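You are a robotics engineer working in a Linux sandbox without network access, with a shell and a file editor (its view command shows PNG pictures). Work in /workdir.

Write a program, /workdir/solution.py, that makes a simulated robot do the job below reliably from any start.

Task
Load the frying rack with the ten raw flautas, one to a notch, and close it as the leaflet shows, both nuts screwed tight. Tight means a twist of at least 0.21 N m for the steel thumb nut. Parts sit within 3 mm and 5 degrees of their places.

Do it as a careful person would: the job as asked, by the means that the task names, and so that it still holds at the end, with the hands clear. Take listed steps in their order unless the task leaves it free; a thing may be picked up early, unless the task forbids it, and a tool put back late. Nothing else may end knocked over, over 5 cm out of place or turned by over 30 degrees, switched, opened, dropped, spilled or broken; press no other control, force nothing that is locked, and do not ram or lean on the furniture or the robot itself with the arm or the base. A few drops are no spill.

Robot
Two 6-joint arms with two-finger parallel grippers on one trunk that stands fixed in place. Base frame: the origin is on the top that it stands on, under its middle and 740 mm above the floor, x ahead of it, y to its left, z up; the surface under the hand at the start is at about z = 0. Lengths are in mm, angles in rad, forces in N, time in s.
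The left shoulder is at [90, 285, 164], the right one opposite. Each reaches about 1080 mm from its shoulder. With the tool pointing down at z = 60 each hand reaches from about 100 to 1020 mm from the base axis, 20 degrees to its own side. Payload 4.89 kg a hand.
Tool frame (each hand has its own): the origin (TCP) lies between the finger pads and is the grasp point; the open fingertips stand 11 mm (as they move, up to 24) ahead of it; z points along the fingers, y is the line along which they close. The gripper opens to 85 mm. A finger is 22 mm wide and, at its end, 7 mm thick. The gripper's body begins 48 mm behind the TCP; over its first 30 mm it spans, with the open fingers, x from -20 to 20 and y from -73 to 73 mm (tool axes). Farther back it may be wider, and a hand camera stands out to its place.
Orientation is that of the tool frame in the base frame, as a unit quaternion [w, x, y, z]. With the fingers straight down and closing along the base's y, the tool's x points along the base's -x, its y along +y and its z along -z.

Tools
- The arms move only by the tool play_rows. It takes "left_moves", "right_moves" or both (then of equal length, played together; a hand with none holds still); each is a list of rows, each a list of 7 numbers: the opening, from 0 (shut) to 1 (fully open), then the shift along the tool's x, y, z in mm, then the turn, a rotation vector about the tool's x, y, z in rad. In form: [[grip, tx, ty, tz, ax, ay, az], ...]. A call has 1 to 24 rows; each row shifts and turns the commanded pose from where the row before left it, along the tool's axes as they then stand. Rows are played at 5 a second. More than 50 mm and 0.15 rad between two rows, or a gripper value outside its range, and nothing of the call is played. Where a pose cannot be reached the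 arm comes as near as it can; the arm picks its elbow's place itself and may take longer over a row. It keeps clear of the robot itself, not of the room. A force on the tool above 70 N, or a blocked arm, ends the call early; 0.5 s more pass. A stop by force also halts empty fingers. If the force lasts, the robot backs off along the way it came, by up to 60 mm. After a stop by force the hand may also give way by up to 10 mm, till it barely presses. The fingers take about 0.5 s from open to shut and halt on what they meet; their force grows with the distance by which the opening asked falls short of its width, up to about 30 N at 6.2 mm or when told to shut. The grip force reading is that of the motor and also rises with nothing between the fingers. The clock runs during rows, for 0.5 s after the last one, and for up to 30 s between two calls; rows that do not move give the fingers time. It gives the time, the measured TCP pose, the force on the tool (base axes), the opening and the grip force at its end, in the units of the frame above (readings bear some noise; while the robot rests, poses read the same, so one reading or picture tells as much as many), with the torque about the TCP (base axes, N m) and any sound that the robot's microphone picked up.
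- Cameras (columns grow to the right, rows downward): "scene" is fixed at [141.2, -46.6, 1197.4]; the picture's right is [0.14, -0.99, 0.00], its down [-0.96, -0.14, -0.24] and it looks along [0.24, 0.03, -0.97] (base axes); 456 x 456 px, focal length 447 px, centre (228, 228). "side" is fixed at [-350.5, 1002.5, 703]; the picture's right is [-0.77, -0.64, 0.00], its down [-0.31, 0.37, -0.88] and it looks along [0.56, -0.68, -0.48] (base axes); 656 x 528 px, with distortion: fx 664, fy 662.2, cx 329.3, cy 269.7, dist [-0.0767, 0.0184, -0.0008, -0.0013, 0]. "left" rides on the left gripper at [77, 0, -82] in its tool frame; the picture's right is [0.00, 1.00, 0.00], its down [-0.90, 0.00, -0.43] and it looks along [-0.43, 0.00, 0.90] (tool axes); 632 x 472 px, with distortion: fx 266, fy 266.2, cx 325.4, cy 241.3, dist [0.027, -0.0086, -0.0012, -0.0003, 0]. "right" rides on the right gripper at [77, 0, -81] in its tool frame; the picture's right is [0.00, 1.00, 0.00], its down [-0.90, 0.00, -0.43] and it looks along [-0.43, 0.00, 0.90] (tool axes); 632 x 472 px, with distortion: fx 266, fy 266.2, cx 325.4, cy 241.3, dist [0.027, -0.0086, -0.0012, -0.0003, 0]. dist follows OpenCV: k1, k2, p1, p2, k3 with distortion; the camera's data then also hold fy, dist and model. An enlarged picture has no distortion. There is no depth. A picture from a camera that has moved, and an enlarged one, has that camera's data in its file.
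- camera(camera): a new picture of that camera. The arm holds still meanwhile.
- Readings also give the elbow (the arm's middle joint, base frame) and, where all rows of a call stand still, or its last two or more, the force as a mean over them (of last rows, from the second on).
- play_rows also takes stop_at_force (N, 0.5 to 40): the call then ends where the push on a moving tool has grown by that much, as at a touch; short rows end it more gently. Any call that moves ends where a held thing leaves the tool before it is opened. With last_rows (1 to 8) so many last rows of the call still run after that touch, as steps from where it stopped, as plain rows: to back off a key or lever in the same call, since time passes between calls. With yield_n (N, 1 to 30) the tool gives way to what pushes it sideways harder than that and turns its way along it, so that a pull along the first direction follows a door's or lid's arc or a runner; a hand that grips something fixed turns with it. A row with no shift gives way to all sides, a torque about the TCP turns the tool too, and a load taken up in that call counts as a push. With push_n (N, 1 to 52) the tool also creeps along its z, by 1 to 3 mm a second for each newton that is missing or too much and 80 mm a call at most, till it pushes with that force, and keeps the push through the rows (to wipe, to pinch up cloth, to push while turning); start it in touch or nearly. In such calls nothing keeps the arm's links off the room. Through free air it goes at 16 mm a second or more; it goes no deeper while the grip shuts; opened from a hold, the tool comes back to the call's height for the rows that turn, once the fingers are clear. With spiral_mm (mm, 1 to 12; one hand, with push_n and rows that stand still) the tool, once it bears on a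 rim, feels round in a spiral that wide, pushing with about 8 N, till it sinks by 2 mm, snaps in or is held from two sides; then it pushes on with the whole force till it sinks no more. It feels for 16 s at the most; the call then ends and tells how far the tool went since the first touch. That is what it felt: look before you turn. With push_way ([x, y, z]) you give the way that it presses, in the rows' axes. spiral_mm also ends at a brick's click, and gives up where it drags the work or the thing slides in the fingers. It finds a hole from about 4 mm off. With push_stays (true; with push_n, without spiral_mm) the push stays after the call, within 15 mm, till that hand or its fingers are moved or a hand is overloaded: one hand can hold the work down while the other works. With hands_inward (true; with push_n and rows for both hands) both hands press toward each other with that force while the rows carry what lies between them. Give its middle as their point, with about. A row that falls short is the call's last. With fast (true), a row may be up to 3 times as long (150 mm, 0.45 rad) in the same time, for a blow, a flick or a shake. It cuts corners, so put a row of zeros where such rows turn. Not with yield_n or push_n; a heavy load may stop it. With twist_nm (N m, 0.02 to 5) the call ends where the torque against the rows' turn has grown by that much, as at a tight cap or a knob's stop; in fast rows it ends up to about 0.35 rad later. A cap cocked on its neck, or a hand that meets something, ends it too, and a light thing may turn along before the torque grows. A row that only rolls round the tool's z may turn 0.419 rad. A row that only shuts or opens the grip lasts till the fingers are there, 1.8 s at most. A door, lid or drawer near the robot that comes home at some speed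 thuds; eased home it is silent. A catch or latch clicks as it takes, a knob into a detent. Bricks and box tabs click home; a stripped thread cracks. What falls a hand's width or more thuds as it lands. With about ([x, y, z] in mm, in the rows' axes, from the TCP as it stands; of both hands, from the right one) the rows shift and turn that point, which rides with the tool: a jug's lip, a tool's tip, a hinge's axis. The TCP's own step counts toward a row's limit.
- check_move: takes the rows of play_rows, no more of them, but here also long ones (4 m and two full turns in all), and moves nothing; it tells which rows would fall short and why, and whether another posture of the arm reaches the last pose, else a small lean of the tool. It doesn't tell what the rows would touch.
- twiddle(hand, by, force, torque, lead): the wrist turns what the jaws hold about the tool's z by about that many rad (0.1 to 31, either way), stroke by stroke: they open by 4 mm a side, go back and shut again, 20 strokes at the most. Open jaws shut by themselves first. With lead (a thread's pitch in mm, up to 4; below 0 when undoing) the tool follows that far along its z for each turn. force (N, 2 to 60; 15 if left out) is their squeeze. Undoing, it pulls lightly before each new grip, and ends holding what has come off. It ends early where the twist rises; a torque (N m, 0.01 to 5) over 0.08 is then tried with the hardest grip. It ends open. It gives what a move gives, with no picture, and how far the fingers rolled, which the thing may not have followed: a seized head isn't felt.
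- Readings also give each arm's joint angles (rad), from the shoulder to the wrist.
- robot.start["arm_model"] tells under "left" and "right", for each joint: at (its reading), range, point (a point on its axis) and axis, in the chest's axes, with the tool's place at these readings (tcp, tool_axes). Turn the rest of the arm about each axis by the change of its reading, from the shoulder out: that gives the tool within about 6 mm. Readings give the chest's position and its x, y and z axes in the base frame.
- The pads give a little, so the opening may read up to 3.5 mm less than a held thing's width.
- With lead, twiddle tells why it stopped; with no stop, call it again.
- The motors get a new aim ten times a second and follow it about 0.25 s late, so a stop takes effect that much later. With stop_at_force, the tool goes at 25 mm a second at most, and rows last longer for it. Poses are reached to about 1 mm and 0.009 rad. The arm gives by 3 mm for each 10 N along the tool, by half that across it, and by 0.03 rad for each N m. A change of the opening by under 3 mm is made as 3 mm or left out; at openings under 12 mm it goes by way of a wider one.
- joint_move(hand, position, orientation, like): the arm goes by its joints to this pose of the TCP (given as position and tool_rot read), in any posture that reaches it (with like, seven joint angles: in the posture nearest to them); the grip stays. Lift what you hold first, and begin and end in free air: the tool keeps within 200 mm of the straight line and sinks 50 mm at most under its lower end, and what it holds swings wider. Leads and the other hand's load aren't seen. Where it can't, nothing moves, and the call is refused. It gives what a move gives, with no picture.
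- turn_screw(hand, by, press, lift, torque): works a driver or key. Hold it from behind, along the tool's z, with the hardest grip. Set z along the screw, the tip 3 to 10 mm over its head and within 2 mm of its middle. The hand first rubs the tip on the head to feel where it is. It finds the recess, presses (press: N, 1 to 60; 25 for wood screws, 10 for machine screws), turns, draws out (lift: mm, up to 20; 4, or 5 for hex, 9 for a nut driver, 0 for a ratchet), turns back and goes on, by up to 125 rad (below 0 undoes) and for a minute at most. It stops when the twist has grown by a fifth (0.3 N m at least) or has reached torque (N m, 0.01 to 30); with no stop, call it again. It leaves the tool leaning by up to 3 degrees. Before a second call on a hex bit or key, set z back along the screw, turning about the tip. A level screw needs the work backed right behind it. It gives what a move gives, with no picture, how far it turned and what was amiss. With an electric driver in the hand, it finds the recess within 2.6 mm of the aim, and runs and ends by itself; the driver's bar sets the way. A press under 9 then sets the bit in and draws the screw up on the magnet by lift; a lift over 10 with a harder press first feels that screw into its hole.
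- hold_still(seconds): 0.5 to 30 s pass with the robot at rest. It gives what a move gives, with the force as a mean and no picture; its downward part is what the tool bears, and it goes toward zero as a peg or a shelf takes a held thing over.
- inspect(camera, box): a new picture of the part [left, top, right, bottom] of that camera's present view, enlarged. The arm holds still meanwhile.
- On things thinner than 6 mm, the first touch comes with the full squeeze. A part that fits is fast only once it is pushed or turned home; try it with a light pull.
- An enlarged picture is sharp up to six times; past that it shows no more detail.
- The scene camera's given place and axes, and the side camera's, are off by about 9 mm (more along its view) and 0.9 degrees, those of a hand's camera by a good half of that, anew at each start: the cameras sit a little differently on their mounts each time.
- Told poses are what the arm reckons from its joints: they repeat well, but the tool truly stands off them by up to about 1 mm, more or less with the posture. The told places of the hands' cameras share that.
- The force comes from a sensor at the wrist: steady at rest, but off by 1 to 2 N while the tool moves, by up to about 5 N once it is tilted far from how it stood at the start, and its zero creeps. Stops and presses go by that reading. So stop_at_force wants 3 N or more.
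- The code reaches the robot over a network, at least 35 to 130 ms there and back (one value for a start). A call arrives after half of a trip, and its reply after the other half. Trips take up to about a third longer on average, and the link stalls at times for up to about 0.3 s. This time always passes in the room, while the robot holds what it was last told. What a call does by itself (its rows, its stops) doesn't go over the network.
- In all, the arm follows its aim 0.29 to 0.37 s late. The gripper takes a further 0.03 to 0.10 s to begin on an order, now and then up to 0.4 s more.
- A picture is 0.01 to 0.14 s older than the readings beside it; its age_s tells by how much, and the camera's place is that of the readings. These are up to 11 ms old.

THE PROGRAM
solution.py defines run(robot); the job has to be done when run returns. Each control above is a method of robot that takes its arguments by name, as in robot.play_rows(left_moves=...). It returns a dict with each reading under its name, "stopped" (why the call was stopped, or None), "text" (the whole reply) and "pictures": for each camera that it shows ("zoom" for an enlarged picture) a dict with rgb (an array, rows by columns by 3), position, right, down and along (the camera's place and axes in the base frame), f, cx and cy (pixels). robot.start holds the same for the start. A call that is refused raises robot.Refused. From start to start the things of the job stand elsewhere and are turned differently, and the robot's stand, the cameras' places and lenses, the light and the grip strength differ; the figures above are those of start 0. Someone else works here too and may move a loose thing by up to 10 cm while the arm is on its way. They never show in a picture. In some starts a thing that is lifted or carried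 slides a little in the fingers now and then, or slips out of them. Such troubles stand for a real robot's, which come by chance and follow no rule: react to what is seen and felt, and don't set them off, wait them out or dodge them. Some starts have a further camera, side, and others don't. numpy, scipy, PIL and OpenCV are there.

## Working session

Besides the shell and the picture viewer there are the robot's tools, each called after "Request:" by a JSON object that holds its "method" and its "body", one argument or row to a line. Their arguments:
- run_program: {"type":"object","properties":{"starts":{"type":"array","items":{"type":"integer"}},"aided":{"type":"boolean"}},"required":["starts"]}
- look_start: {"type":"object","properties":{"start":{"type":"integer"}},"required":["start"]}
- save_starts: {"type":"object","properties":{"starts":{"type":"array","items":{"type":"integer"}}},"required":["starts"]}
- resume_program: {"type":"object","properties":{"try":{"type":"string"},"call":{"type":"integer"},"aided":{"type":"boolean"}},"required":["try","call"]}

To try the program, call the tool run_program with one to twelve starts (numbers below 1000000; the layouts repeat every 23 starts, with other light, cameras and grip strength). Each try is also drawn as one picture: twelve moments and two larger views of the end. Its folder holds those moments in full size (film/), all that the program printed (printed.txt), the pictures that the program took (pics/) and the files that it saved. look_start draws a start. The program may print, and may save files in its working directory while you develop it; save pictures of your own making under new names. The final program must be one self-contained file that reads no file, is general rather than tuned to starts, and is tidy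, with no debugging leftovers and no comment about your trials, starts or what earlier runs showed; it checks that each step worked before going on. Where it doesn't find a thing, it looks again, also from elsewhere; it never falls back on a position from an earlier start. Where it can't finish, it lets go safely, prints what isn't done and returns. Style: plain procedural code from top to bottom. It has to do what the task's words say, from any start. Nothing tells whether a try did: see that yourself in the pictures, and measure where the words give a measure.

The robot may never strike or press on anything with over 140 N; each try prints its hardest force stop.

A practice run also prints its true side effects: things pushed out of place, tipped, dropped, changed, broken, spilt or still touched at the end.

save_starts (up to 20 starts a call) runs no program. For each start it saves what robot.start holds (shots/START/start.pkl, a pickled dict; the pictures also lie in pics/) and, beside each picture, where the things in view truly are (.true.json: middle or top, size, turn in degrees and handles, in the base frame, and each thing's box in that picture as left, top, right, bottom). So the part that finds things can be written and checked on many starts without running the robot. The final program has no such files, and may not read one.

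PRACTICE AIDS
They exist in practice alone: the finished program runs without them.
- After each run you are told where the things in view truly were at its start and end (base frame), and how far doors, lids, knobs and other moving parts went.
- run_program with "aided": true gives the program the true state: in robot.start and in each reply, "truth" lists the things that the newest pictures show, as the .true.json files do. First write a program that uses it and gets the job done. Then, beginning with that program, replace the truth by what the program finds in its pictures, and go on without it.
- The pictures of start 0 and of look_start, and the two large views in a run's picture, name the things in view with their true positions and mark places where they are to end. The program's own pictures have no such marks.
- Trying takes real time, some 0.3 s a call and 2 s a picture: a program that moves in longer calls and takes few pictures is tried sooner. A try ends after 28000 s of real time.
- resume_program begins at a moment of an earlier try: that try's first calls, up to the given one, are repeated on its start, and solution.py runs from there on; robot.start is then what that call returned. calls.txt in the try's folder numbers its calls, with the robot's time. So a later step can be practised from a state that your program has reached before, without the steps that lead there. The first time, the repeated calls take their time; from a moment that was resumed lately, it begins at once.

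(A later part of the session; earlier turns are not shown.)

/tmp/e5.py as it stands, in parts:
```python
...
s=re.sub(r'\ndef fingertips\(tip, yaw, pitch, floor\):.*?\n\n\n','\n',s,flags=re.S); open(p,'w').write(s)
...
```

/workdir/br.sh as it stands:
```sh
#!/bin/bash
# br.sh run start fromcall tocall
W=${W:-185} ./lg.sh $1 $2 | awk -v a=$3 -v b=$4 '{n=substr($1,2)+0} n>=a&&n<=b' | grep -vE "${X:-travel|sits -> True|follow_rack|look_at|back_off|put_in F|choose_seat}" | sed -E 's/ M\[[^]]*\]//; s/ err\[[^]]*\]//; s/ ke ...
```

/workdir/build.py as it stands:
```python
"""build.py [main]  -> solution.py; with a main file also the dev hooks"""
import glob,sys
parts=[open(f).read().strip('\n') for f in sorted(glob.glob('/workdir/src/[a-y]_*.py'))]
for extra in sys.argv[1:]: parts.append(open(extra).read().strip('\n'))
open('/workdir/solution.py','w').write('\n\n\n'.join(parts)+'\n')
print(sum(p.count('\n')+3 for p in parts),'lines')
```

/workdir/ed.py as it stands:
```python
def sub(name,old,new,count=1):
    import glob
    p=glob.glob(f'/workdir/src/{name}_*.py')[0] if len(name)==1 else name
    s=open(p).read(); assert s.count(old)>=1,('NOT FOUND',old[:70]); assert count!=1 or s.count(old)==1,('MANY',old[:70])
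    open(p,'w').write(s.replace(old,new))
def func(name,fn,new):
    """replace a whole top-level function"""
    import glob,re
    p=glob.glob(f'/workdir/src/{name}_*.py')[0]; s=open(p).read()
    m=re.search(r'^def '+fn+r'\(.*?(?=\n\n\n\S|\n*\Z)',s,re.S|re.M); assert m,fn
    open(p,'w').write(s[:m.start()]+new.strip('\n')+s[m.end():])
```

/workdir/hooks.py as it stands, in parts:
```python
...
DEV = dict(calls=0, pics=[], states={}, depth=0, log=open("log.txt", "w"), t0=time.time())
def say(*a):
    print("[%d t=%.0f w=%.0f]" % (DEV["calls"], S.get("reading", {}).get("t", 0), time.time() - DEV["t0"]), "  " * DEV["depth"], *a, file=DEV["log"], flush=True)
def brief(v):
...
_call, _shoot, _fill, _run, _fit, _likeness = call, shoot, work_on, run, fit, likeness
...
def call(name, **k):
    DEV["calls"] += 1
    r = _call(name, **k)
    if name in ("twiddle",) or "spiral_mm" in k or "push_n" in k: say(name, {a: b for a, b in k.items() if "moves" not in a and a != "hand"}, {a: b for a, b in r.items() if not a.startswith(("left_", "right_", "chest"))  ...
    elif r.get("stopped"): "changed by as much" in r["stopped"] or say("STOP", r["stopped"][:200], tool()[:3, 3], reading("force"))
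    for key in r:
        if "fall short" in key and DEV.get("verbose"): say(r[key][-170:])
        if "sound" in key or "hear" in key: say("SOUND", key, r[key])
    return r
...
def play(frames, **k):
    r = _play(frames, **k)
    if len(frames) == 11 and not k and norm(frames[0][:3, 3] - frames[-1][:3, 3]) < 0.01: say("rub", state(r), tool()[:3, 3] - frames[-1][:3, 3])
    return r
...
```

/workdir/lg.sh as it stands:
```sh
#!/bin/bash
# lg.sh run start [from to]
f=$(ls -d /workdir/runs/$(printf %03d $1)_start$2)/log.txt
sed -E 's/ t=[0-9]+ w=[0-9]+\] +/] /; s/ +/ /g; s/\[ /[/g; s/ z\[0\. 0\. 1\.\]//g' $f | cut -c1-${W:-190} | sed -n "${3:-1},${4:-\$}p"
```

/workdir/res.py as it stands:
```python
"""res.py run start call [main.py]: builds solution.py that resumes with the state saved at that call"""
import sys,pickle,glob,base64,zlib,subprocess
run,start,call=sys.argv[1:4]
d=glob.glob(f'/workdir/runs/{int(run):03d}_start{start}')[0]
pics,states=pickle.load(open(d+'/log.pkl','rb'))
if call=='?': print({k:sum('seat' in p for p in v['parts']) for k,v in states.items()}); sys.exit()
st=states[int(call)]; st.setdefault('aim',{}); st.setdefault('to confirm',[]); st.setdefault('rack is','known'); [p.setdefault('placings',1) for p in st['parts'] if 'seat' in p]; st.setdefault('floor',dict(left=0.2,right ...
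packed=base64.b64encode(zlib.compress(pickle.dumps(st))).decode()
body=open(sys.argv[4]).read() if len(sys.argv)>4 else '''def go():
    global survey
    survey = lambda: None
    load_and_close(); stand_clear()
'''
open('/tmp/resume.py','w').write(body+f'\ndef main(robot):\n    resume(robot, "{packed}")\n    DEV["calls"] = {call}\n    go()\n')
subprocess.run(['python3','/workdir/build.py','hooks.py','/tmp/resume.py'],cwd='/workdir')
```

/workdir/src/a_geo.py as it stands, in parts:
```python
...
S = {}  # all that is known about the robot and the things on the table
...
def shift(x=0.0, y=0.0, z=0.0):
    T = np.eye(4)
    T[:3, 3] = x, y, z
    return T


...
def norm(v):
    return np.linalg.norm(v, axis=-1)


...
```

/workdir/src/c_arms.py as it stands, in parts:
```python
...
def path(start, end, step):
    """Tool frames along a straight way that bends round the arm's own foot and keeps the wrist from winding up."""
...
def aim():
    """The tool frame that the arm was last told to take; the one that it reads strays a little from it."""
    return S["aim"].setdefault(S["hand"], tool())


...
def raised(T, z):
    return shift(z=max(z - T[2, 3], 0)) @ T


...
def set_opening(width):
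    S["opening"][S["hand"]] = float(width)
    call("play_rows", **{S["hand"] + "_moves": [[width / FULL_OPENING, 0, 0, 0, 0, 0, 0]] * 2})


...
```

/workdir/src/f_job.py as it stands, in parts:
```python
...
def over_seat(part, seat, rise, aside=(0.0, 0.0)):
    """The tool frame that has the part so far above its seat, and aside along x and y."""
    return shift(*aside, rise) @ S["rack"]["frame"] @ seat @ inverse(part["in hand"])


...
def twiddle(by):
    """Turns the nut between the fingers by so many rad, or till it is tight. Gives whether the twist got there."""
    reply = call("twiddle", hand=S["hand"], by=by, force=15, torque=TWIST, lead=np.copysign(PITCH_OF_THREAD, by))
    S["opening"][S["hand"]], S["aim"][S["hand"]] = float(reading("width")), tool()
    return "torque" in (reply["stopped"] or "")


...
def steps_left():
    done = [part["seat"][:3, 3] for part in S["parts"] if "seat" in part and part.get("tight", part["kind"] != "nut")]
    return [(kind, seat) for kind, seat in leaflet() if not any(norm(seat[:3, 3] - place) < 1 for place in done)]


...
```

```bash
cd /workdir; python3 - <<'EOF'
import sys; sys.path.insert(0,'/workdir')
from ed import *
sub('hooks.py','''    DEV["calls"] += 1
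''','''    DEV["calls"] += 1
    if DEV["calls"] > DEV.get("limit", 1600): raise RuntimeError("call limit")
''')
sub('res.py',"st.setdefault('aim',{});","st.setdefault('aim',{}); st.setdefault('to seek',set()); st.setdefault('homes',[]); st.setdefault('setbacks',0);")
sub('res.py','''    global survey
    survey = lambda: None
''','')
EOF
cat > stress.py <<'EOF'
# dev only: lets parts fall on the way to the rack, to practise the recovery
def stress(robot, chance, steps, skip=(), low=0.4):
    global travel, screw_on, leaflet, search, move
    rng, _travel, _move, done = np.random.default_rng(int(robot.start["pictures"]["left"]["rgb"].sum())), travel, move, {}
    def drop(why):
        part = S["held"]
        say("DROP", brief(part), why)
        opening = S["opening"][S["hand"]]
        set_opening(part["width"] + 8); set_opening(opening); play([])
    def plan():
        key = len(steps_left())
        if key not in done:
            done[key] = ("low" if rng.random() < low else "way") if rng.random() < chance[S["held"]["kind"]] else None
        return key
    def move(*stations):
        part = S["held"]
        if part and "bound for" not in part and len(stations) == 2 and norm(stations[0][:3, 3] - aim()[:3, 3] - [0, 0, 12]) < 0.1 and done[plan()] == "low":
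            done[plan()] = None
            _move(stations[0], stations[0] @ shift(z=-33))
            drop("low")
        _move(*stations)
    def travel(goal):
        part = S["held"]
        if part and "bound for" in part and norm((S["rack"]["frame"] @ part["bound for"] - goal @ part["in hand"])[:2, 3]) < 1 and done[plan()] == "way":
            done[plan()] = None
            way = path(raised(aim(), goal[2, 3] - 15), shift(z=-15) @ goal, 10.0)
            share = rng.uniform(0.05, 1)
            _travel(way[int(share * len(way))])
            drop("share %.2f" % share)
        _travel(goal)
    def screw_on(nut):
        twiddle(3); nut["tight"] = True; move(over_seat(nut, nut["seat"], 70))
    _leaflet, _search = leaflet, search
    leaflet = lambda: [s for s in _leaflet()[:steps] if s[0] not in skip]
    search = lambda kinds, *a: None if kinds[0] in skip else _search(kinds, *a)
EOF
cat > /tmp/mA.py <<'EOF'
def main(robot):
    DEV["limit"] = 700
    stress(robot, dict(flauta=1), 5, ("spacer", "grid"), 0.35); _run(robot)
EOF
python3 build.py hooks.py stress.py /tmp/mA.py
```

```text
1841 lines
```

Request:
{"method": "run_program", "body": {
  "starts": [160,161,162,163]
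}}

```text
start 160: the program ran to its end; ended at 442 s after 323 calls; force stops 0; side effects: none; picture: runs/027_start160/film.png
truly, at the start (base frame, mm): rack base middle [338.0, 85.0, 59.0], turned 116.0 degrees; raw flauta middle [287.0, 474.0, 20.0], turned -90.0 degrees; raw flauta middle [287.0, 427.0, 20.0], turned -90.0 degrees; raw flauta middle [287.0, 380.0, 20.0], turned -90.0 degrees; raw flauta middle [287.0, 333.0, 20.0], turned -90.0 degrees; raw flauta middle [287.0, 286.0, 20.0], turned -90.0 degrees; dark spacer middle [191.0, 28.0, 15.0], turned 98.0 degrees; dark spacer middle [180.0, -112.0, 15.0], turned -7.0 degrees; raw flauta middle [437.0, 474.0, 20.0], turned -90.0 degrees; raw flauta middle [437.0, 427.0, 20.0], turned -90.0 degrees; raw flauta middle [437.0, 380.0, 20.0], turned -90.0 degrees; raw flauta middle [437.0, 333.0, 20.0], turned -90.0 degrees; raw flauta middle [437.0, 286.0, 20.0], turned -90.0 degrees; dark spacer middle [180.0, -220.0, 15.0], turned -33.0 degrees; dark spacer middle [225.0, -219.0, 23.0], turned -10.0 degrees; notched tier middle [315.0, -245.0, 31.0], turned -90.0 degrees
truly, at the end (base frame, mm): rack base middle [338.0, 85.0, 59.0], turned 116.0 degrees; raw flauta middle [303.0, 159.0, 26.0], turned 116.0 degrees; raw flauta middle [372.0, 12.0, 26.0], turned -64.0 degrees; raw flauta middle [295.0, 381.0, 20.0], turned -90.0 degrees; raw flauta middle [319.0, 122.0, 26.0], turned -62.0 degrees; raw flauta middle [338.0, 85.0, 26.0], turned -66.0 degrees; dark spacer middle [191.0, 28.0, 15.0], turned 98.0 degrees; dark spacer middle [180.0, -112.0, 15.0], turned -7.0 degrees; raw flauta middle [453.0, 396.0, 20.0], turned -92.0 degrees; raw flauta middle [437.0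, 428.0, 20.0], turned -90.0 degrees; raw flauta middle [436.0, 358.0, 20.0], turned -91.0 degrees; raw flauta middle [437.0, 333.0, 20.0], turned -90.0 degrees; raw flauta middle [355.0, 50.0, 26.0], turned -64.0 degrees; dark spacer middle [180.0, -220.0, 15.0], turned -33.0 degrees; dark spacer middle [225.0, -219.0, 23.0], turned -10.0 degrees; notched tier middle [315.0, -245.0, 31.0], turned -90.0 degrees
Trying again: the flauta left the fingers
Trying again: the flauta left the fingers
Trying again: the flauta left the fingers
Trying again: the flauta left the fingers
Trying again: the flauta left the fingers
The rack is loaded and closed, and both nuts are tight.

start 161: the program ran to its end; ended at 491 s after 346 calls; force stops 0; side effects: none; picture: runs/027_start161/film.png
truly, at the start (base frame, mm): rack base middle [321.0, -19.0, 59.0], turned 122.0 degrees; raw flauta middle [276.0, 389.0, 20.0], turned -89.0 degrees; raw flauta middle [277.0, 342.0, 20.0], turned -89.0 degrees; raw flauta middle [278.0, 295.0, 20.0], turned -89.0 degrees; raw flauta middle [279.0, 248.0, 20.0], turned -89.0 degrees; raw flauta middle [280.0, 201.0, 20.0], turned -89.0 degrees; dark spacer middle [184.0, -269.0, 15.0], turned -94.0 degrees; dark spacer middle [190.0, -226.0, 15.0], turned -153.0 degrees; raw flauta middle [426.0, 392.0, 20.0], turned -89.0 degrees; raw flauta middle [427.0, 345.0, 20.0], turned -89.0 degrees; raw flauta middle [428.0, 298.0, 20.0], turned -89.0 degrees; raw flauta middle [429.0, 251.0, 20.0], turned -89.0 degrees; raw flauta middle [430.0, 204.0, 20.0], turned -89.0 degrees; dark spacer middle [238.0, -311.0, 23.0], turned -90.0 degrees; dark spacer middle [186.0, -356.0, 10.0], turned -92.0 degrees; notched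 tier middle [315.0, -345.0, 31.0], turned -90.0 degrees
truly, at the end (base frame, mm): rack base middle [321.0, -19.0, 59.0], turned 122.0 degrees; raw flauta middle [279.0, 49.0, 26.0], turned 122.0 degrees; raw flauta middle [301.0, 15.0, 26.0], turned 121.0 degrees; raw flauta middle [323.0, -20.0, 26.0], turned 122.0 degrees; raw flauta middle [363.0, -89.0, 26.0], turned 121.0 degrees; raw flauta middle [343.0, -54.0, 26.0], turned -58.0 degrees; dark spacer middle [184.0, -269.0, 15.0], turned -94.0 degrees; dark spacer middle [190.0, -226.0, 15.0], turned -153.0 degrees; raw flauta middle [426.0, 392.0, 20.0], turned -89.0 degrees; raw flauta middle [427.0, 345.0, 20.0], turned -89.0 degrees; raw flauta middle [428.0, 298.0, 20.0], turned -89.0 degrees; raw flauta middle [429.0, 251.0, 20.0], turned -89.0 degrees; raw flauta middle [430.0, 204.0, 20.0], turned -89.0 degrees; dark spacer middle [238.0, -311.0, 23.0], turned -90.0 degrees; dark spacer middle [186.0, -356.0, 10.0], turned -92.0 degrees; notched tier middle [315.0, -345.0, 31.0], turned -90.0 degrees
Trying again: the flauta left the fingers
Trying again: the flauta left the fingers
Trying again: a flauta isn't on its seat
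Trying again: the flauta left the fingers
Trying again: the flauta left the fingers
Trying again: the flauta left the fingers
The rack is loaded and closed, and both nuts are tight.

start 162: the program ran to its end; ended at 578 s after 420 calls; force stops 0; side effects: none; picture: runs/027_start162/film.png
truly, at the start (base frame, mm): rack base middle [327.0, -8.0, 59.0], turned -174.0 degrees; raw flauta middle [295.0, 391.0, 20.0], turned -91.0 degrees; raw flauta middle [294.0, 344.0, 20.0], turned -91.0 degrees; raw flauta middle [293.0, 297.0, 20.0], turned -91.0 degrees; raw flauta middle [292.0, 251.0, 20.0], turned -91.0 degrees; raw flauta middle [292.0, 204.0, 20.0], turned -91.0 degrees; dark spacer middle [223.0, -166.0, 10.0], turned -174.0 degrees; dark spacer middle [350.0, -132.0, 15.0], turned -37.0 degrees; raw flauta middle [445.0, 389.0, 20.0], turned -91.0 degrees; raw flauta middle [444.0, 342.0, 20.0], turned -91.0 degrees; raw flauta middle [443.0, 295.0, 20.0], turned -91.0 degrees; raw flauta middle [442.0, 248.0, 20.0], turned -91.0 degrees; raw flauta middle [442.0, 201.0, 20.0], turned -91.0 degrees; dark spacer middle [176.0, -302.0, 15.0], turned 50.0 degrees; dark spacer middle [195.0, -345.0, 10.0], turned 88.0 degrees; notched tier middle [315.0, -345.0, 31.0], turned -90.0 degrees
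truly, at the end (base frame, mm): rack base middle [327.0, -8.0, 59.0], turned -174.0 degrees; raw flauta middle [246.0, -17.0, 26.0], turned 6.0 degrees; raw flauta middle [317.0, 111.0, 12.0], turned 59.0 degrees; raw flauta middle [328.0, -8.0, 26.0], turned -174.0 degrees; raw flauta middle [368.0, -4.0, 26.0], turned -173.0 degrees; raw flauta middle [407.0, -2.0, 26.0], turned -174.0 degrees; dark spacer middle [223.0, -166.0, 10.0], turned -174.0 degrees; dark spacer middle [350.0, -132.0, 15.0], turned -37.0 degrees; raw flauta middle [287.0, -14.0, 26.0], turned -174.0 degrees; raw flauta middle [444.0, 342.0, 20.0], turned -91.0 degrees; raw flauta middle [443.0, 295.0, 20.0], turned -91.0 degrees; raw flauta middle [442.0, 248.0, 20.0], turned -91.0 degrees; raw flauta middle [442.0, 201.0, 20.0], turned -91.0 degrees; dark spacer middle [176.0, -302.0, 15.0], turned 50.0 degrees; dark spacer middle [195.0, -345.0, 10.0], turned 88.0 degrees; notched tier middle [315.0, -345.0, 31.0], turned -90.0 degrees
Trying again: the flauta left the fingers
Trying again: the flauta left the fingers
Trying again: the flauta left the fingers
Trying again: the flauta left the fingers
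Trying again: the flauta left the fingers
The rack is loaded and closed, and both nuts are tight.

start 163: the program ran to its end; ended at 919 s after 700 calls; force stops 0; side effects: none; picture: runs/027_start163/film.png
truly, at the start (base frame, mm): rack base middle [383.0, 93.0, 59.0], turned -85.0 degrees; raw flauta middle [284.0, 482.0, 20.0], turned -91.0 degrees; raw flauta middle [283.0, 435.0, 20.0], turned -91.0 degrees; raw flauta middle [282.0, 388.0, 20.0], turned -91.0 degrees; raw flauta middle [281.0, 341.0, 20.0], turned -91.0 degrees; raw flauta middle [281.0, 294.0, 20.0], turned -91.0 degrees; dark spacer middle [275.0, -16.0, 15.0], turned 134.0 degrees; dark spacer middle [252.0, 32.0, 15.0], turned -171.0 degrees; raw flauta middle [434.0, 480.0, 20.0], turned -91.0 degrees; raw flauta middle [433.0, 433.0, 20.0], turned -91.0 degrees; raw flauta middle [432.0, 386.0, 20.0], turned -91.0 degrees; raw flauta middle [431.0, 339.0, 20.0], turned -91.0 degrees; raw flauta middle [431.0, 292.0, 20.0], turned -91.0 degrees; dark spacer middle [155.0, -278.0, 15.0], turned -51.0 degrees; dark spacer middle [124.0, -222.0, 15.0], turned -160.0 degrees; notched tier middle [308.0, -235.0, 31.0], turned -90.0 degrees
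truly, at the end (base frame, mm): rack base middle [383.0, 93.0, 59.0], turned -85.0 degrees; raw flauta middle [293.0, 472.0, 20.0], turned -91.0 degrees; raw flauta middle [283.0, 435.0, 20.0], turned -91.0 degrees; raw flauta middle [306.0, 385.0, 20.0], turned -101.0 degrees; raw flauta middle [381.0, 133.0, 26.0], turned -85.0 degrees; raw flauta middle [376.0, 176.0, 26.0], turned -84.0 degrees; dark spacer middle [275.0, -16.0, 15.0], turned 134.0 degrees; dark spacer middle [252.0, 32.0, 15.0], turned -171.0 degrees; raw flauta middle [397.0, 155.0, 39.0], turned -85.0 degrees; raw flauta middle [433.0, 433.0, 20.0], turned -91.0 degrees; raw flauta middle [433.0, 389.0, 20.0], turned -95.0 degrees; raw flauta middle [431.0, 339.0, 20.0], turned -91.0 degrees; raw flauta middle [431.0, 292.0, 20.0], turned -91.0 degrees; dark spacer middle [155.0, -278.0, 15.0], turned -51.0 degrees; dark spacer middle [124.0, -222.0, 15.0], turned -160.0 degrees; notched tier middle [308.0, -235.0, 31.0], turned -90.0 degrees
Trying again: the flauta left the fingers
Trying again: the flauta left the fingers
Trying again: the flauta left the fingers
Trying again: the fingers had no room round a flauta
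Trying again: the fingers had no room round a flauta
Trying again: the fingers had no room round a flauta
Trying again: the fingers had no room round a flauta
Trying again: the fingers had no room round a flauta
Trying again: the fingers had no room round a flauta
Trying again: the fingers had no room round a flauta
Trying again: the fingers had no room round a flauta
Trying again: the fingers had no room round a flauta
Trying again: the fingers had no room round a flauta
Trying again: the fingers had no room round a flauta
Trying again: the fingers had no room round a flauta
Trying again: the fingers had no room round a flauta
ions)
    ~~~~~^^^^^^^^^^^
  File "solution.py", line 431, in move
    if play(route(stations, 30.0 if S["held"] else 44.0)):
       ~~~~^^^^^^^^^^^^^^^^^^^^^^^^^^^^^^^^^^^^^^^^^^^^^^
  File "solution.py", line 1782, in play
    r = _play(frames, **k)
  File "solution.py", line 415, in play
    reply = call("play_rows", **{S["hand"] + "_moves": rows_for(batch)}, **options)
  File "solution.py", line 1745, in call
    if DEV["calls"] > DEV.get("limit", 1600): raise RuntimeError("call limit")
                                              ^^^^^^^^^^^^^^^^^^^^^^^^^^^^^^^^
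RuntimeError: call limit
```

```bash
cd /workdir; ./br.sh 27 163 150 330 | head -120
```

```text
[158] note flauta[403. 250.7 12.9] yaw-0.9 z[-0.01 0. 1. ] L0.63 -> False ['flauta[408.6 249.1 10. ] yaw-0.7 z[-0.05 0.12 0.99] L0.36', 'flauta[408.7 249.1 10.1] yaw-0.7 z[-0.05 -0.13 0
[158] candidates -> flauta 45: [403. 251. 13.]0.63 [403. 251. 12.]0.63 [395. 251. 13.]0.60 [395. 251. 13.]0.60 [203. 468. 11.]0.36 [203. 469. 10.]0.35 [296. 586. 11.]0.33 [352. 590. 11.
[162] candidates -> flauta 8: [307. 385. 28.]0.85 [426. 296. 37.]0.72 [407. 251. 13.]0.57 [407. 251. 12.]0.57 [261. 51. 15.]0.56 [261. 49. 12.]0.55 [399. 251. 12.]0.54 [399. 250. 11.]0.
[166] note flauta[307.1 384.6 27.9] yaw169.0 z[-0.01 0. 1. ] L0.85 -> False ['flauta[306.1 384.2 21.4] yaw169.0 z[0.01 0.08 1. ] L0.89', 'flauta[306.1 384.2 21.4] yaw168.9 z[-0.03 -0.16
[178] note flauta[406.3 251.3 13.5] yaw-3.3 z[0.12 -0.11 0.99] L0.66 -> False ['flauta[409.1 249.3 10.6] yaw-0.7 z[-0.05 0.12 0.99] L0.36', 'flauta[409.2 249.3 10.9] yaw-0.7 z[-0.05 -0.
[191] note flauta[261.5 51.1 15. ] yaw-0.1 z[0.01 -0. 1. ] L0.56 -> False ['flauta[259.6 43.9 2.9] yaw0.0 z[0. 0.12 0.99] L0.39', 'flauta[259.6 43.9 2.9] yaw-0.0 z[-0. -0.12 0.99] L0.40
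[191] candidates -> flauta 45: [306. 384. 20.]0.89 [407. 251. 12.]0.57 [408. 255. 23.]0.57 [407. 251. 11.]0.57 [260. 50. 13.]0.57 [260. 47. 9.]0.55 [399. 251. 11.]0.54 [263. 55. 20.]0.5
[195] candidates -> flauta 8: [262. 46. 9.]0.57 [263. 47. 11.]0.56 [317. -2. 12.]0.56 [460. 248. 13.]0.48 [267. 50. 19.]0.45 [284. 52. 26.]0.42 [411. 249. 13.]0.38 [293. 50. 20.]0.28
[207] note flauta[264.6 50.2 19.8] yaw-1.8 z[0.09 -0.12 0.99] L0.57 -> False ['flauta[259.7 43.8 6.3] yaw0.1 z[0.01 0.13 0.99] L0.34', 'flauta[259.7 43.8 6.1] yaw0.0 z[0.01 -0.12 0.99] 
[207] candidates -> flauta 45: [262. 46. 8.]0.56 [460. 248. 14.]0.48 [539. 238. 14.]0.41 [269. 51. 22.]0.40 [412. 248. 15.]0.38 [411. 249. 13.]0.38 [411. 249. 12.]0.38 [538. -40. 16.]0.
[220] note flauta[262.4 45.5 7.3] yaw-0.2 z[0.01 -0. 1. ] L0.57 -> False ['flauta[259.8 44. 0.2] yaw0.0 z[-0.01 0.12 0.99] L0.42', 'flauta[259.8 44. 0.3] yaw-0.0 z[-0. -0.12 0.99] L0.43
[224] candidates -> flauta 8: [410. 250. 11.]0.52 [413. 256. 22.]0.51 [461. 250. 11.]0.47 [459. 256. 23.]0.47 [460. 264. 20.]0.45 [410. 250. 10.]0.40 [409. 250. 9.]0.39 [406. 256. 22.]0
[236] note flauta[413.5 256.1 21.8] yaw-1.0 z[-0. 0. 1.] L0.51 -> False ['flauta[410.1 249.4 13.7] yaw-0.5 z[-0.06 0.12 0.99] L0.35', 'flauta[410.3 249.4 13.7] yaw-0.5 z[-0.06 -0.12 0.9
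[248] note flauta[460.7 250. 11.3] yaw-0.7 z[-0. 0. 1.] L0.47 -> False ['flauta[460.2 248.3 11.2] yaw-0.7 z[-0.2 0.12 0.97] L0.44', 'flauta[460.2 248.3 11.4] yaw-0.8 z[-0.2 -0.12 0.97] 
[248] candidates -> flauta 45: [411. 251. 12.]0.51 [402. 250. 9.]0.36 [295. 582. 10.]0.30 [357. 558. 20.]0.29 [540. 229. 12.]0.28
[252] candidates -> flauta 8: [305. 389. 31.]0.70 [281. 387. 18.]0.41 [286. 581. 12.]0.33 [296. 581. 12.]0.33
[252] candidates -> flauta 45: [287. 582. 13.]0.33 [296. 581. 13.]0.32
[256] candidates -> flauta 8: [301. 383. 27.]0.84 [250. 49. 12.]0.55 [273. 391. 20.]0.39 [269. 391. 22.]0.36 [-123. -21. 13.]0.31 [-124. -22. 12.]0.30 [-60. 152. 12.]0.29
[270] note flauta[249.9 49.5 12.1] yaw0.1 z[-0. -0. 1.] L0.55 -> False ['flauta[259.9 44.1 0.8] yaw-0.1 z[-0.03 0.12 0.99] L0.39', 'flauta[259.9 44.1 0.7] yaw-0.1 z[-0.03 -0.12 0.99] L0
[282] note flauta[274.2 390.3 20.6] yaw165.5 z[-0.21 0.11 0.97] L0.55 -> False ['flauta[282. 388.6 16. ] yaw169.4 z[-0.11 0.1 0.99] L0.36', 'flauta[282.2 388.6 16.2] yaw169.3 z[-0.14 -0
[282] candidates -> flauta 45: [250. 49. 11.]0.57 [248. 50. 14.]0.54 [-60. 151. 10.]0.28
[286] forget flauta[283.1 435.8 20.9] yaw-1.2 z[0. -0. 1.] L0.75
[286] forget flauta[292.6 472.5 20.6] yaw-0.8 z[-0. 0. 1.] L0.75
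[286] candidates -> flauta 8: [138. 448. 15.]0.53 [138. 449. 14.]0.50 [138. 449. 14.]0.50 [23. 679. 12.]0.48 [165. 519. 11.]0.46 [161. 459. 13.]0.40 [161. 459. 13.]0.39 [166. 450. 12.]0
[291] note flauta[138. 449. 16.1] yaw115.4 z[0.15 0.01 0.99] L0.58 -> False ['flauta[137.3 448.9 21.3] yaw114.0 z[-0.25 0.2 0.95] L0.08', 'flauta[137.9 449.2 18.1] yaw115.4 z[-0.23 -0.0
[303] note flauta[23.4 679.1 11.7] yaw-0.0 z[-0. 0. 1.] L0.48 -> False ['flauta[17.5 687.5 4.4] yaw-0.6 z[-0.19 0.12 0.97] L0.37', 'flauta[17.5 687.5 4.3] yaw-0.6 z[-0.19 -0.12 0.97] L0
[303] candidates -> flauta 45: [138. 449. 15.]0.52 [138. 449. 14.]0.50 [24. 678. 14.]0.48 [22. 680. 10.]0.48 [165. 519. 11.]0.45 [165. 519. 11.]0.44 [166. 449. 12.]0.37 [166. 450. 12.]0
[309] candidates -> flauta 8: [279. -94. 13.]0.61 [403. 245. 12.]0.61 [278. -94. 11.]0.60 [259. 45. 12.]0.47 [334. -94. 11.]0.42 [331. -95. 10.]0.39 [538. 103. 12.]0.35 [538. 167. 13.]0
[315] note flauta[279.1 -93.7 12.5] yaw0.3 L0.61 -> False ['flauta[277.1 -97.4 3.8] yaw0.2 z[-0.01 0.13 0.99] L0.23', 'flauta[277.1 -97.4 3.8] yaw0.2 z[-0. -0.12 0.99] L0.23']
[319] note flauta[333.6 -94.2 11.1] yaw0.0 z[-0. -0. 1.] L0.50 -> False ['flauta[325.9 -97.7 3.1] yaw-0.0 z[-0.01 0.12 0.99] L0.16', 'flauta[326. -97.7 3.1] yaw-0.0 z[-0.01 -0.12 0.99] 
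[319] candidates -> flauta 45: [404. 245. 12.]0.61 [403. 245. 13.]0.61 [279. -95. 11.]0.60 [258. 45. 12.]0.47 [570. 98. 14.]0.45 [561. 66. 14.]0.42 [543. 72. 9.]0.41 [538. 167. 12.]0.35
[323] candidates -> flauta 8: [311. 381. 29.]0.74 [299. 388. 12.]0.68 [309. 425. 44.]0.53 [412. 249. 13.]0.37 [458. -61. 15.]0.36 [338. 425. 42.]0.33 [336. 426. 41.]0.31
[327] note flauta[298.7 388.4 11.7] yaw168.2 z[-0.02 0. 1. ] L0.68 -> False ['flauta[306. 384.7 18.9] yaw169.1 z[0.04 0.07 1. ] L0.74', 'flauta[306. 384.8 18.6] yaw169.1 z[0. -0.17 0.98
```

View /workdir/runs/027_start163/film.png

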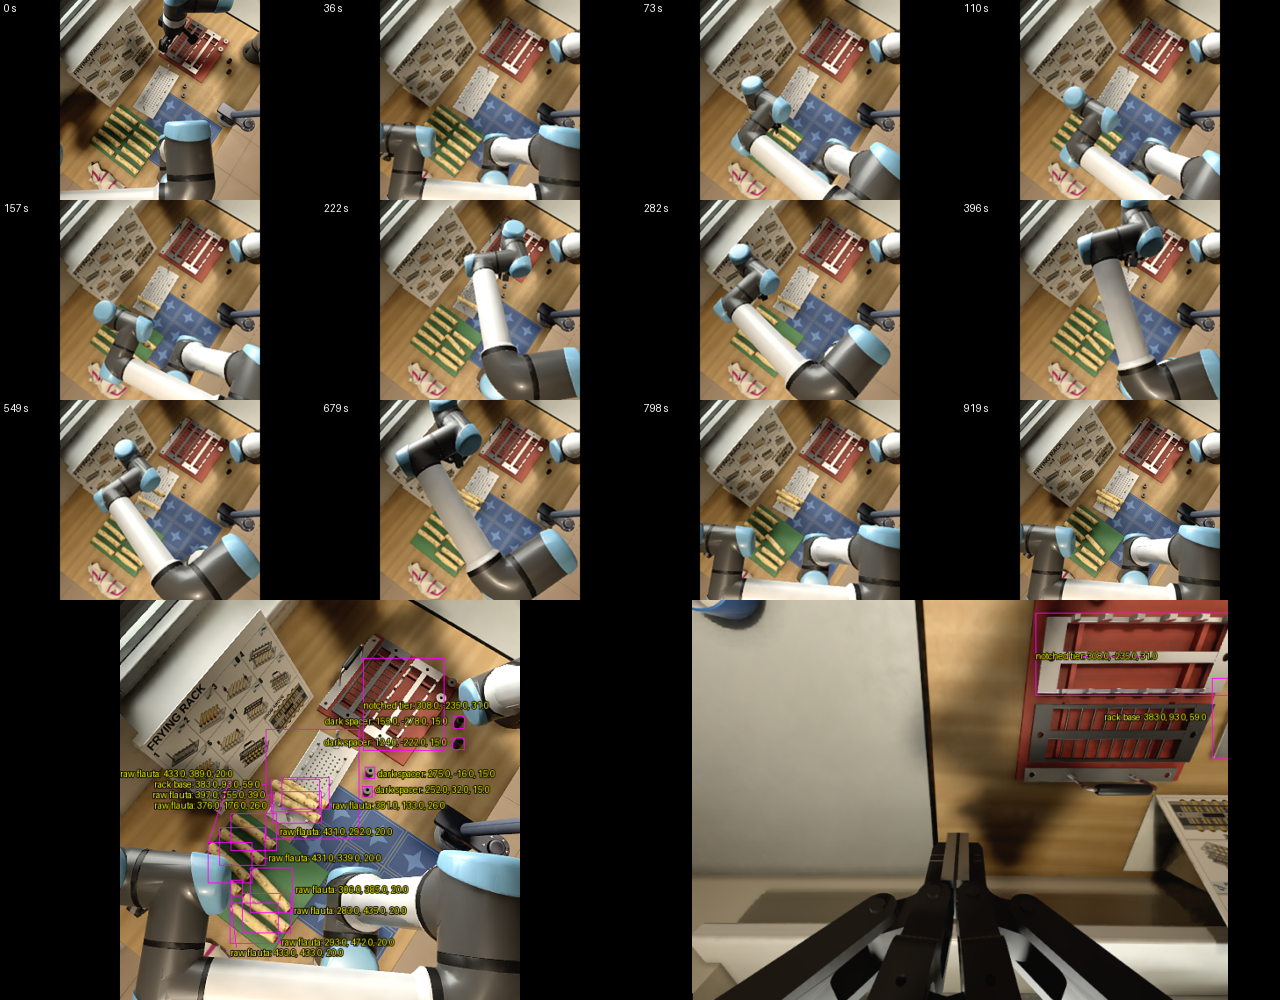

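```bash
cd /workdir; W=230 X="travel|sits -> True|follow_rack|look_at|back_off|put_in F|choose_seat|candidates|feel|set_opening" ./br.sh 27 163 60 156 | cut -c1-200; echo ...; W=200 X="travel|sits -> True|follow_rack|look_at|back_off|put_in F|choose_seat|candidates|-> False \[" ./br.sh 27 163 330 560 | head -70
```

```text
[64] note flauta[283.7 482.7 20.5] yaw-0.4 z[0. -0. 1.] L0.91 -> True ['flauta[284.4 483.1 19.8] yaw-1.4 z[-0.03 0.12 0.99] L0.73', 'flauta[284.3 483.1 19.8] yaw-1.4 z[-0.03 -0.13 0.99] L0.72']
[68] note flauta[282.6 436. 20.4] yaw-1.0 z[0. -0. 1.] L0.86 -> True ['flauta[283.2 435.6 21.5] yaw-1.5 z[-0.02 0.12 0.99] L0.72', 'flauta[283.2 435.6 21.5] yaw-1.5 z[-0.03 -0.13 0.99] L0.74']
[72] ==== FILL flauta [-81. 0. 25.5]
[74] choose_grip -> left [flauta[284.1 483.3 19.4] yaw-0.9 L0.73, T[310.2 482.9 38.3] yaw-0.02 lean[0. 0.26], 23.20]
[77] refit -> True [pic17] flauta[284.4 483.3 19.9] yaw-1.1 z[-0. 0. 1.] L0.80
[79] refit -> True [pic17, pic18] flauta[284.4 483.4 20.1] yaw-1.1 z[0. -0. 1.] L0.74
[83] DROP flauta[293.2 483.5 64.1] yaw-0.9 L0.74 low
[86] forget flauta[293.2 483.6 64.1] yaw-0.9 L0.74
[88] ==== FILL flauta [-81. 0. 25.5]
[96] note flauta[292. 472.3 20.8] yaw-0.8 z[0. -0. 1.] L0.85 -> True ['flauta[292.7 472.4 22.1] yaw-1.0 z[-0.05 0.12 0.99] L0.80', 'flauta[292.8 472.4 22.2] yaw-1.0 z[-0.05 -0.13 0.99] L0.78']
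[98] choose_grip -> left [flauta[280.5 295.1 21.9] yaw-0.9 z[0. -0. 1.] L0.86, T[306.6 294.7 40.8] yaw-0.02 lean[0. 0.26], 23.20]
[101] refit -> True [pic21] flauta[281. 295. 20.7] yaw-1.1 z[0. -0. 1.] L0.89
[103] refit -> True [pic21, pic22] flauta[281.1 295. 20.3] yaw-1.1 z[0.01 -0. 1. ] L0.89
[111] look_in_hand -> True pic23 [19.7 0.03 25. ] rot[257. 0. -966.]
[114] look_in_hand -> True pic24 [19.57 0.04 24.97] rot[257. 0. -966.]
[118] ==== FILL flauta [-40.5 0. 25.5]
[119] ==== FILL flauta [-40.5 0. 25.5]
[121] choose_grip -> left [flauta[282. 388.8 21.7] yaw-1.0 z[0. -0. 1.] L0.84, T[308.2 388.3 40.5] yaw-0.02 lean[0.01 0.26], 23.20]
[124] refit -> True [pic26] flauta[282.3 388.9 20.8] yaw-1.1 z[0. -0. 1.] L0.89
[126] refit -> True [pic26, pic27] flauta[282.4 389. 20.4] yaw-1.2 z[0.01 -0. 1. ] L0.87
[133] DROP flauta[306.4 350.7 155.9] yaw-0.1 z[0.01 -0. 1. ] L0.87 share 0.14
[134] SOUND heard thud
[136] put_in raised Setback the flauta left the fingers
[136] forget flauta[306.4 350.7 155.8] yaw-0.1 z[0.01 -0. 1. ] L0.87
[138] ==== FILL flauta [-40.5 0. 25.5]
[146] note flauta[305.7 384. 26.3] yaw168.9 z[-0. 0. 1.] L0.85 -> False ['flauta[305.8 384.3 21.1] yaw168.7 z[-0.02 0.09 1. ] L0.86', 'flauta[305.8 384.3 20.8] yaw168.6 z[-0.06 -0.16 0.99] L0.86']
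...
[339] note flauta[306.9 424.6 43.7] yaw-8.8 z[-0.33 -0.15 0.93] L0.69 -> True ['flauta[300.9 436.1 24.4] yaw-0.6 z[-0.08 0.12 0.99] L0.43', 'flauta[301. 436.1 24.4] yaw-0.6 z[-0.08 -0.12 0.99] L0.43']
[359] note flauta[292.5 471.9 18.4] yaw-0.9 z[0. -0. 1.] L0.68 -> True ['flauta[293.6 472.5 20.4] yaw-0.9 z[-0.01 0.12 0.99] L0.67', 'flauta[293.6 472.5 20.4] yaw-0.9 z[-0.01 -0.13 0.99] L0.68']
[417] note flauta[538.2 -30. 16. ] yaw89.8 z[-0. -0. 1.] L0.60 -> True ['flauta[547.1 -29.2 23.6] yaw89.4 z[-0.22 0.04 0.97] L0.73', 'flauta[546.7 -29.3 25.7] yaw90.1 z[-0.22 -0.03 0.98] L0.70']
[420] set_opening -> 37.2 None at [430.4 479.5 330.7] F[0.4 -0.1 0.3] w37.6 g0.1
[421] choose_grip -> left [flauta[281.2 341.9 21.4] yaw-0.9 z[0. -0. 1.] L0.86, T[307.3 341.5 40.2] yaw-0.02 lean[0. 0.26], 23.20]
[424] refit -> True [pic95] flauta[281.6 341.1 20.6] yaw-1.6 z[0. -0. 1.] L0.89
[425] feel -> False at [318.7 339.9 83. ] F[-0.5 -0.2 0.3] w37.6 g0.0
[426] refit -> True [pic95, pic96] flauta[281.7 341.2 20.3] yaw-1.8 z[0.01 -0. 1. ] L0.89
[428] feel -> False at [307.6 339.7 39.4] F[0. -0.5 0.4] w37.6 g0.0
[429] set_opening -> 21.7 None at [307.8 339.8 39.3] F[-0.4 -0.6 0.8] w23.8 g5.0
[434] look_in_hand -> True pic97 [19.92 0.08 25.12] rot[257. 0. -966.]
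[436] feel -> False at [406.6 135.6 70.1] F[-0.4 -0.4 0. ] w23.8 g5.3
[437] look_in_hand -> True pic98 [19.65 0.14 25.05] rot[257. 0. -966.]
[439] feel -> False at [406.6 135.6 45.3] F[-0.1 -0.2 0.1] w23.8 g4.9
[440] set_opening -> 28.2 None at [406.5 135.6 45.3] F[0. -0.5 0.1] w28.1 g0.2
[441] ==== FILL flauta [0. 0. 25.5]
[442] ==== FILL flauta [0. 0. 25.5]
[443] set_opening -> 37.2 None at [406.2 135.6 115.6] F[0. -0.4 0.3] w37.3 g0.1
[444] choose_grip -> left [flauta[433.2 480.7 19. ] yaw-1.2 z[0. -0. 1.] L0.78, T[459.3 480.2 37.8] yaw-0.02 lean[0.01 0.26], 23.20]
[447] refit -> True [pic100] flauta[434.1 480.5 19.6] yaw-1.0 z[0. -0. 1.] L0.90
[448] feel -> False at [471.9 480.1 81.4] F[-0.1 -0.2 0.8] w37.3 g0.0
[449] refit -> True [pic100, pic101] flauta[434.2 480.7 19.6] yaw-1.1 z[0.01 -0. 1. ] L0.87
[451] feel -> False at [460.6 480.2 38. ] F[0.1 -0.2 0.5] w37.3 g0.0
[452] set_opening -> 21.7 None at [460.6 480.2 38. ] F[0.1 -0.7 0.5] w23.1 g7.5
[456] DROP flauta[391. 140.3 153.4] yaw3.6 z[0. -0. 1.] L0.87 share 0.86
[457] SOUND heard thud
[457] set_opening -> 31.2 None at [417.4 142. 172.1] F[-0.2 -0.4 0.4] w31.7 g0.2
[458] set_opening -> 21.7 None at [417.4 142. 172.1] F[-0.1 -0.3 0.4] w21.4 g0.1
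[459] put_in raised Setback the flauta left the fingers
[459] forget flauta[391.1 140.4 153.6] yaw3.6 z[0. -0. 1.] L0.87
[461] ==== FILL flauta [0. 0. 25.5]
[469] note flauta[390.8 155.6 39. ] yaw4.0 L0.75 -> True ['flauta[391.1 154.5 37.3] yaw6.2 z[-0.04 0.14 0.99] L0.70', 'flauta[391. 154.5 37.4] yaw6.1 z[-0.02 -0.11 0.99] L0.73']
[471] choose_grip -> right None
[471] drag flauta[391. 155.5 37.9] yaw4.1 L0.69
[471] forget flauta[391. 155.5 37.9] yaw4.1 L0.69
[472] set_opening -> 0 None at [429.3 480.2 329.8] F[-0.3 0. 0.5] w0.0 g31.7
[476] feel -> False at [391.5 155.7 77.9] F[0. 0.2 0.7] w0.0 g31.8
[477] feel -> True at [391.8 155.5 74. ] F[0. 0.4 1. ] w0.0 g31.5
[478] feel -> False at [422.4 155.9 74. ] F[-0.4 -0.1 0.4] w0.0 g31.3
[480] ==== FILL flauta [0. 0. 25.5]
[488] note flauta[391.6 155.6 39.3] yaw4.0 L0.73 -> True ['flauta[391.7 154.6 37.6] yaw5.9 z[-0.05 0.14 0.99] L0.72', 'flauta[391.7 154.7 37.4] yaw5.7 z[-0.03 -0.11 0.99] L0.71']
[490] choose_grip -> right None
[490] drag flauta[391.7 155.5 38.2] yaw4.1 L0.70
[490] forget flauta[391.7 155.5 38.2] yaw4.1 L0.70
[491] set_opening -> 0 None at [431. 480.3 330.2] F[0.1 -0.4 0.2] w0.0 g31.1
[495] feel -> False at [391.8 154.7 79.2] F[0.1 0.3 0.3] w0.0 g31.1
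[496] feel -> True at [391.9 154.6 73.9] F[0. 0.3 1.2] w0.0 g29.2
[497] feel -> False at [422. 154.7 74.1] F[-0.7 0. 0.7] w0.0 g31.5
[499] ==== FILL flauta [0. 0. 25.5]
[507] note flauta[396. 155.4 38.2] yaw3.7 L0.77 -> True ['flauta[396. 154.4 37.1] yaw5.7 z[-0.04 0.14 0.99] L0.70', 'flauta[396. 154.4 37.3] yaw5.9 z[-0.02 -0.11 0.99] L0.71']
[509] choose_grip -> right None
[509] drag flauta[396.1 155.4 37.8] yaw3.7 L0.72
[509] forget flauta[396.1 155.4 37.8] yaw3.7 L0.72
[510] set_opening -> 0 None at [429.8 480.1 330. ] F[0. 0.1 0.5] w0.0 g30.9
[514] feel -> False at [396.1 155.6 79.1] F[0. -0.1 0.8] w0.0 g31.4
[515] feel -> True at [395.5 155.5 74.1] F[0.1 0.2 0.8] w0.0 g31.5
[516] feel -> False at [426.3 155.6 74.3] F[-0.2 -0.2 0.8] w0.0 g31.3
[518] ==== FILL flauta [0. 0. 25.5]
[526] note flauta[396.2 155.8 38.2] yaw3.7 L0.77 -> True ['flauta[396.5 154.5 36.9] yaw6.4 z[-0.01 0.14 0.99] L0.73', 'flauta[396.5 154.5 37. ] yaw6.4 z[0.01 -0.11 0.99] L0.72']
[528] choose_grip -> right None
[528] drag flauta[396.3 155.7 37.3] yaw3.7 z[0.01 0. 1. ] L0.70
[528] forget flauta[396.3 155.7 37.3] yaw3.7 z[0.01 0. 1. ] L0.70
[529] set_opening -> 0 None at [430.9 480. 330.2] F[-0.2 0.2 0.8] w0.0 g31.4
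[530] set_opening -> 0 None at [430.5 -480.2 329.8] F[-0.3 1.2 -1.2] w0.0 g31.8
[530] ==== FILL flauta [0. 0. 25.5]
[544] note flauta[396.8 154.4 37.6] yaw6.2 L0.83 -> True ['flauta[396.7 154.4 37.1] yaw6.1 z[-0.02 0.14 0.99] L0.75', 'flauta[396.8 154.5 37.1] yaw6.0 z[-0.01 -0.1 0.99] L0.76']
[546] choose_grip -> right None
[546] drag flauta[396.8 154.4 37.3] yaw6.2 L0.76
[546] forget flauta[396.8 154.4 37.3] yaw6.2 L0.76
[547] set_opening -> 0 None at [430.2 479.9 330.8] F[0.1 -0.1 0.2] w0.0 g31.2
```

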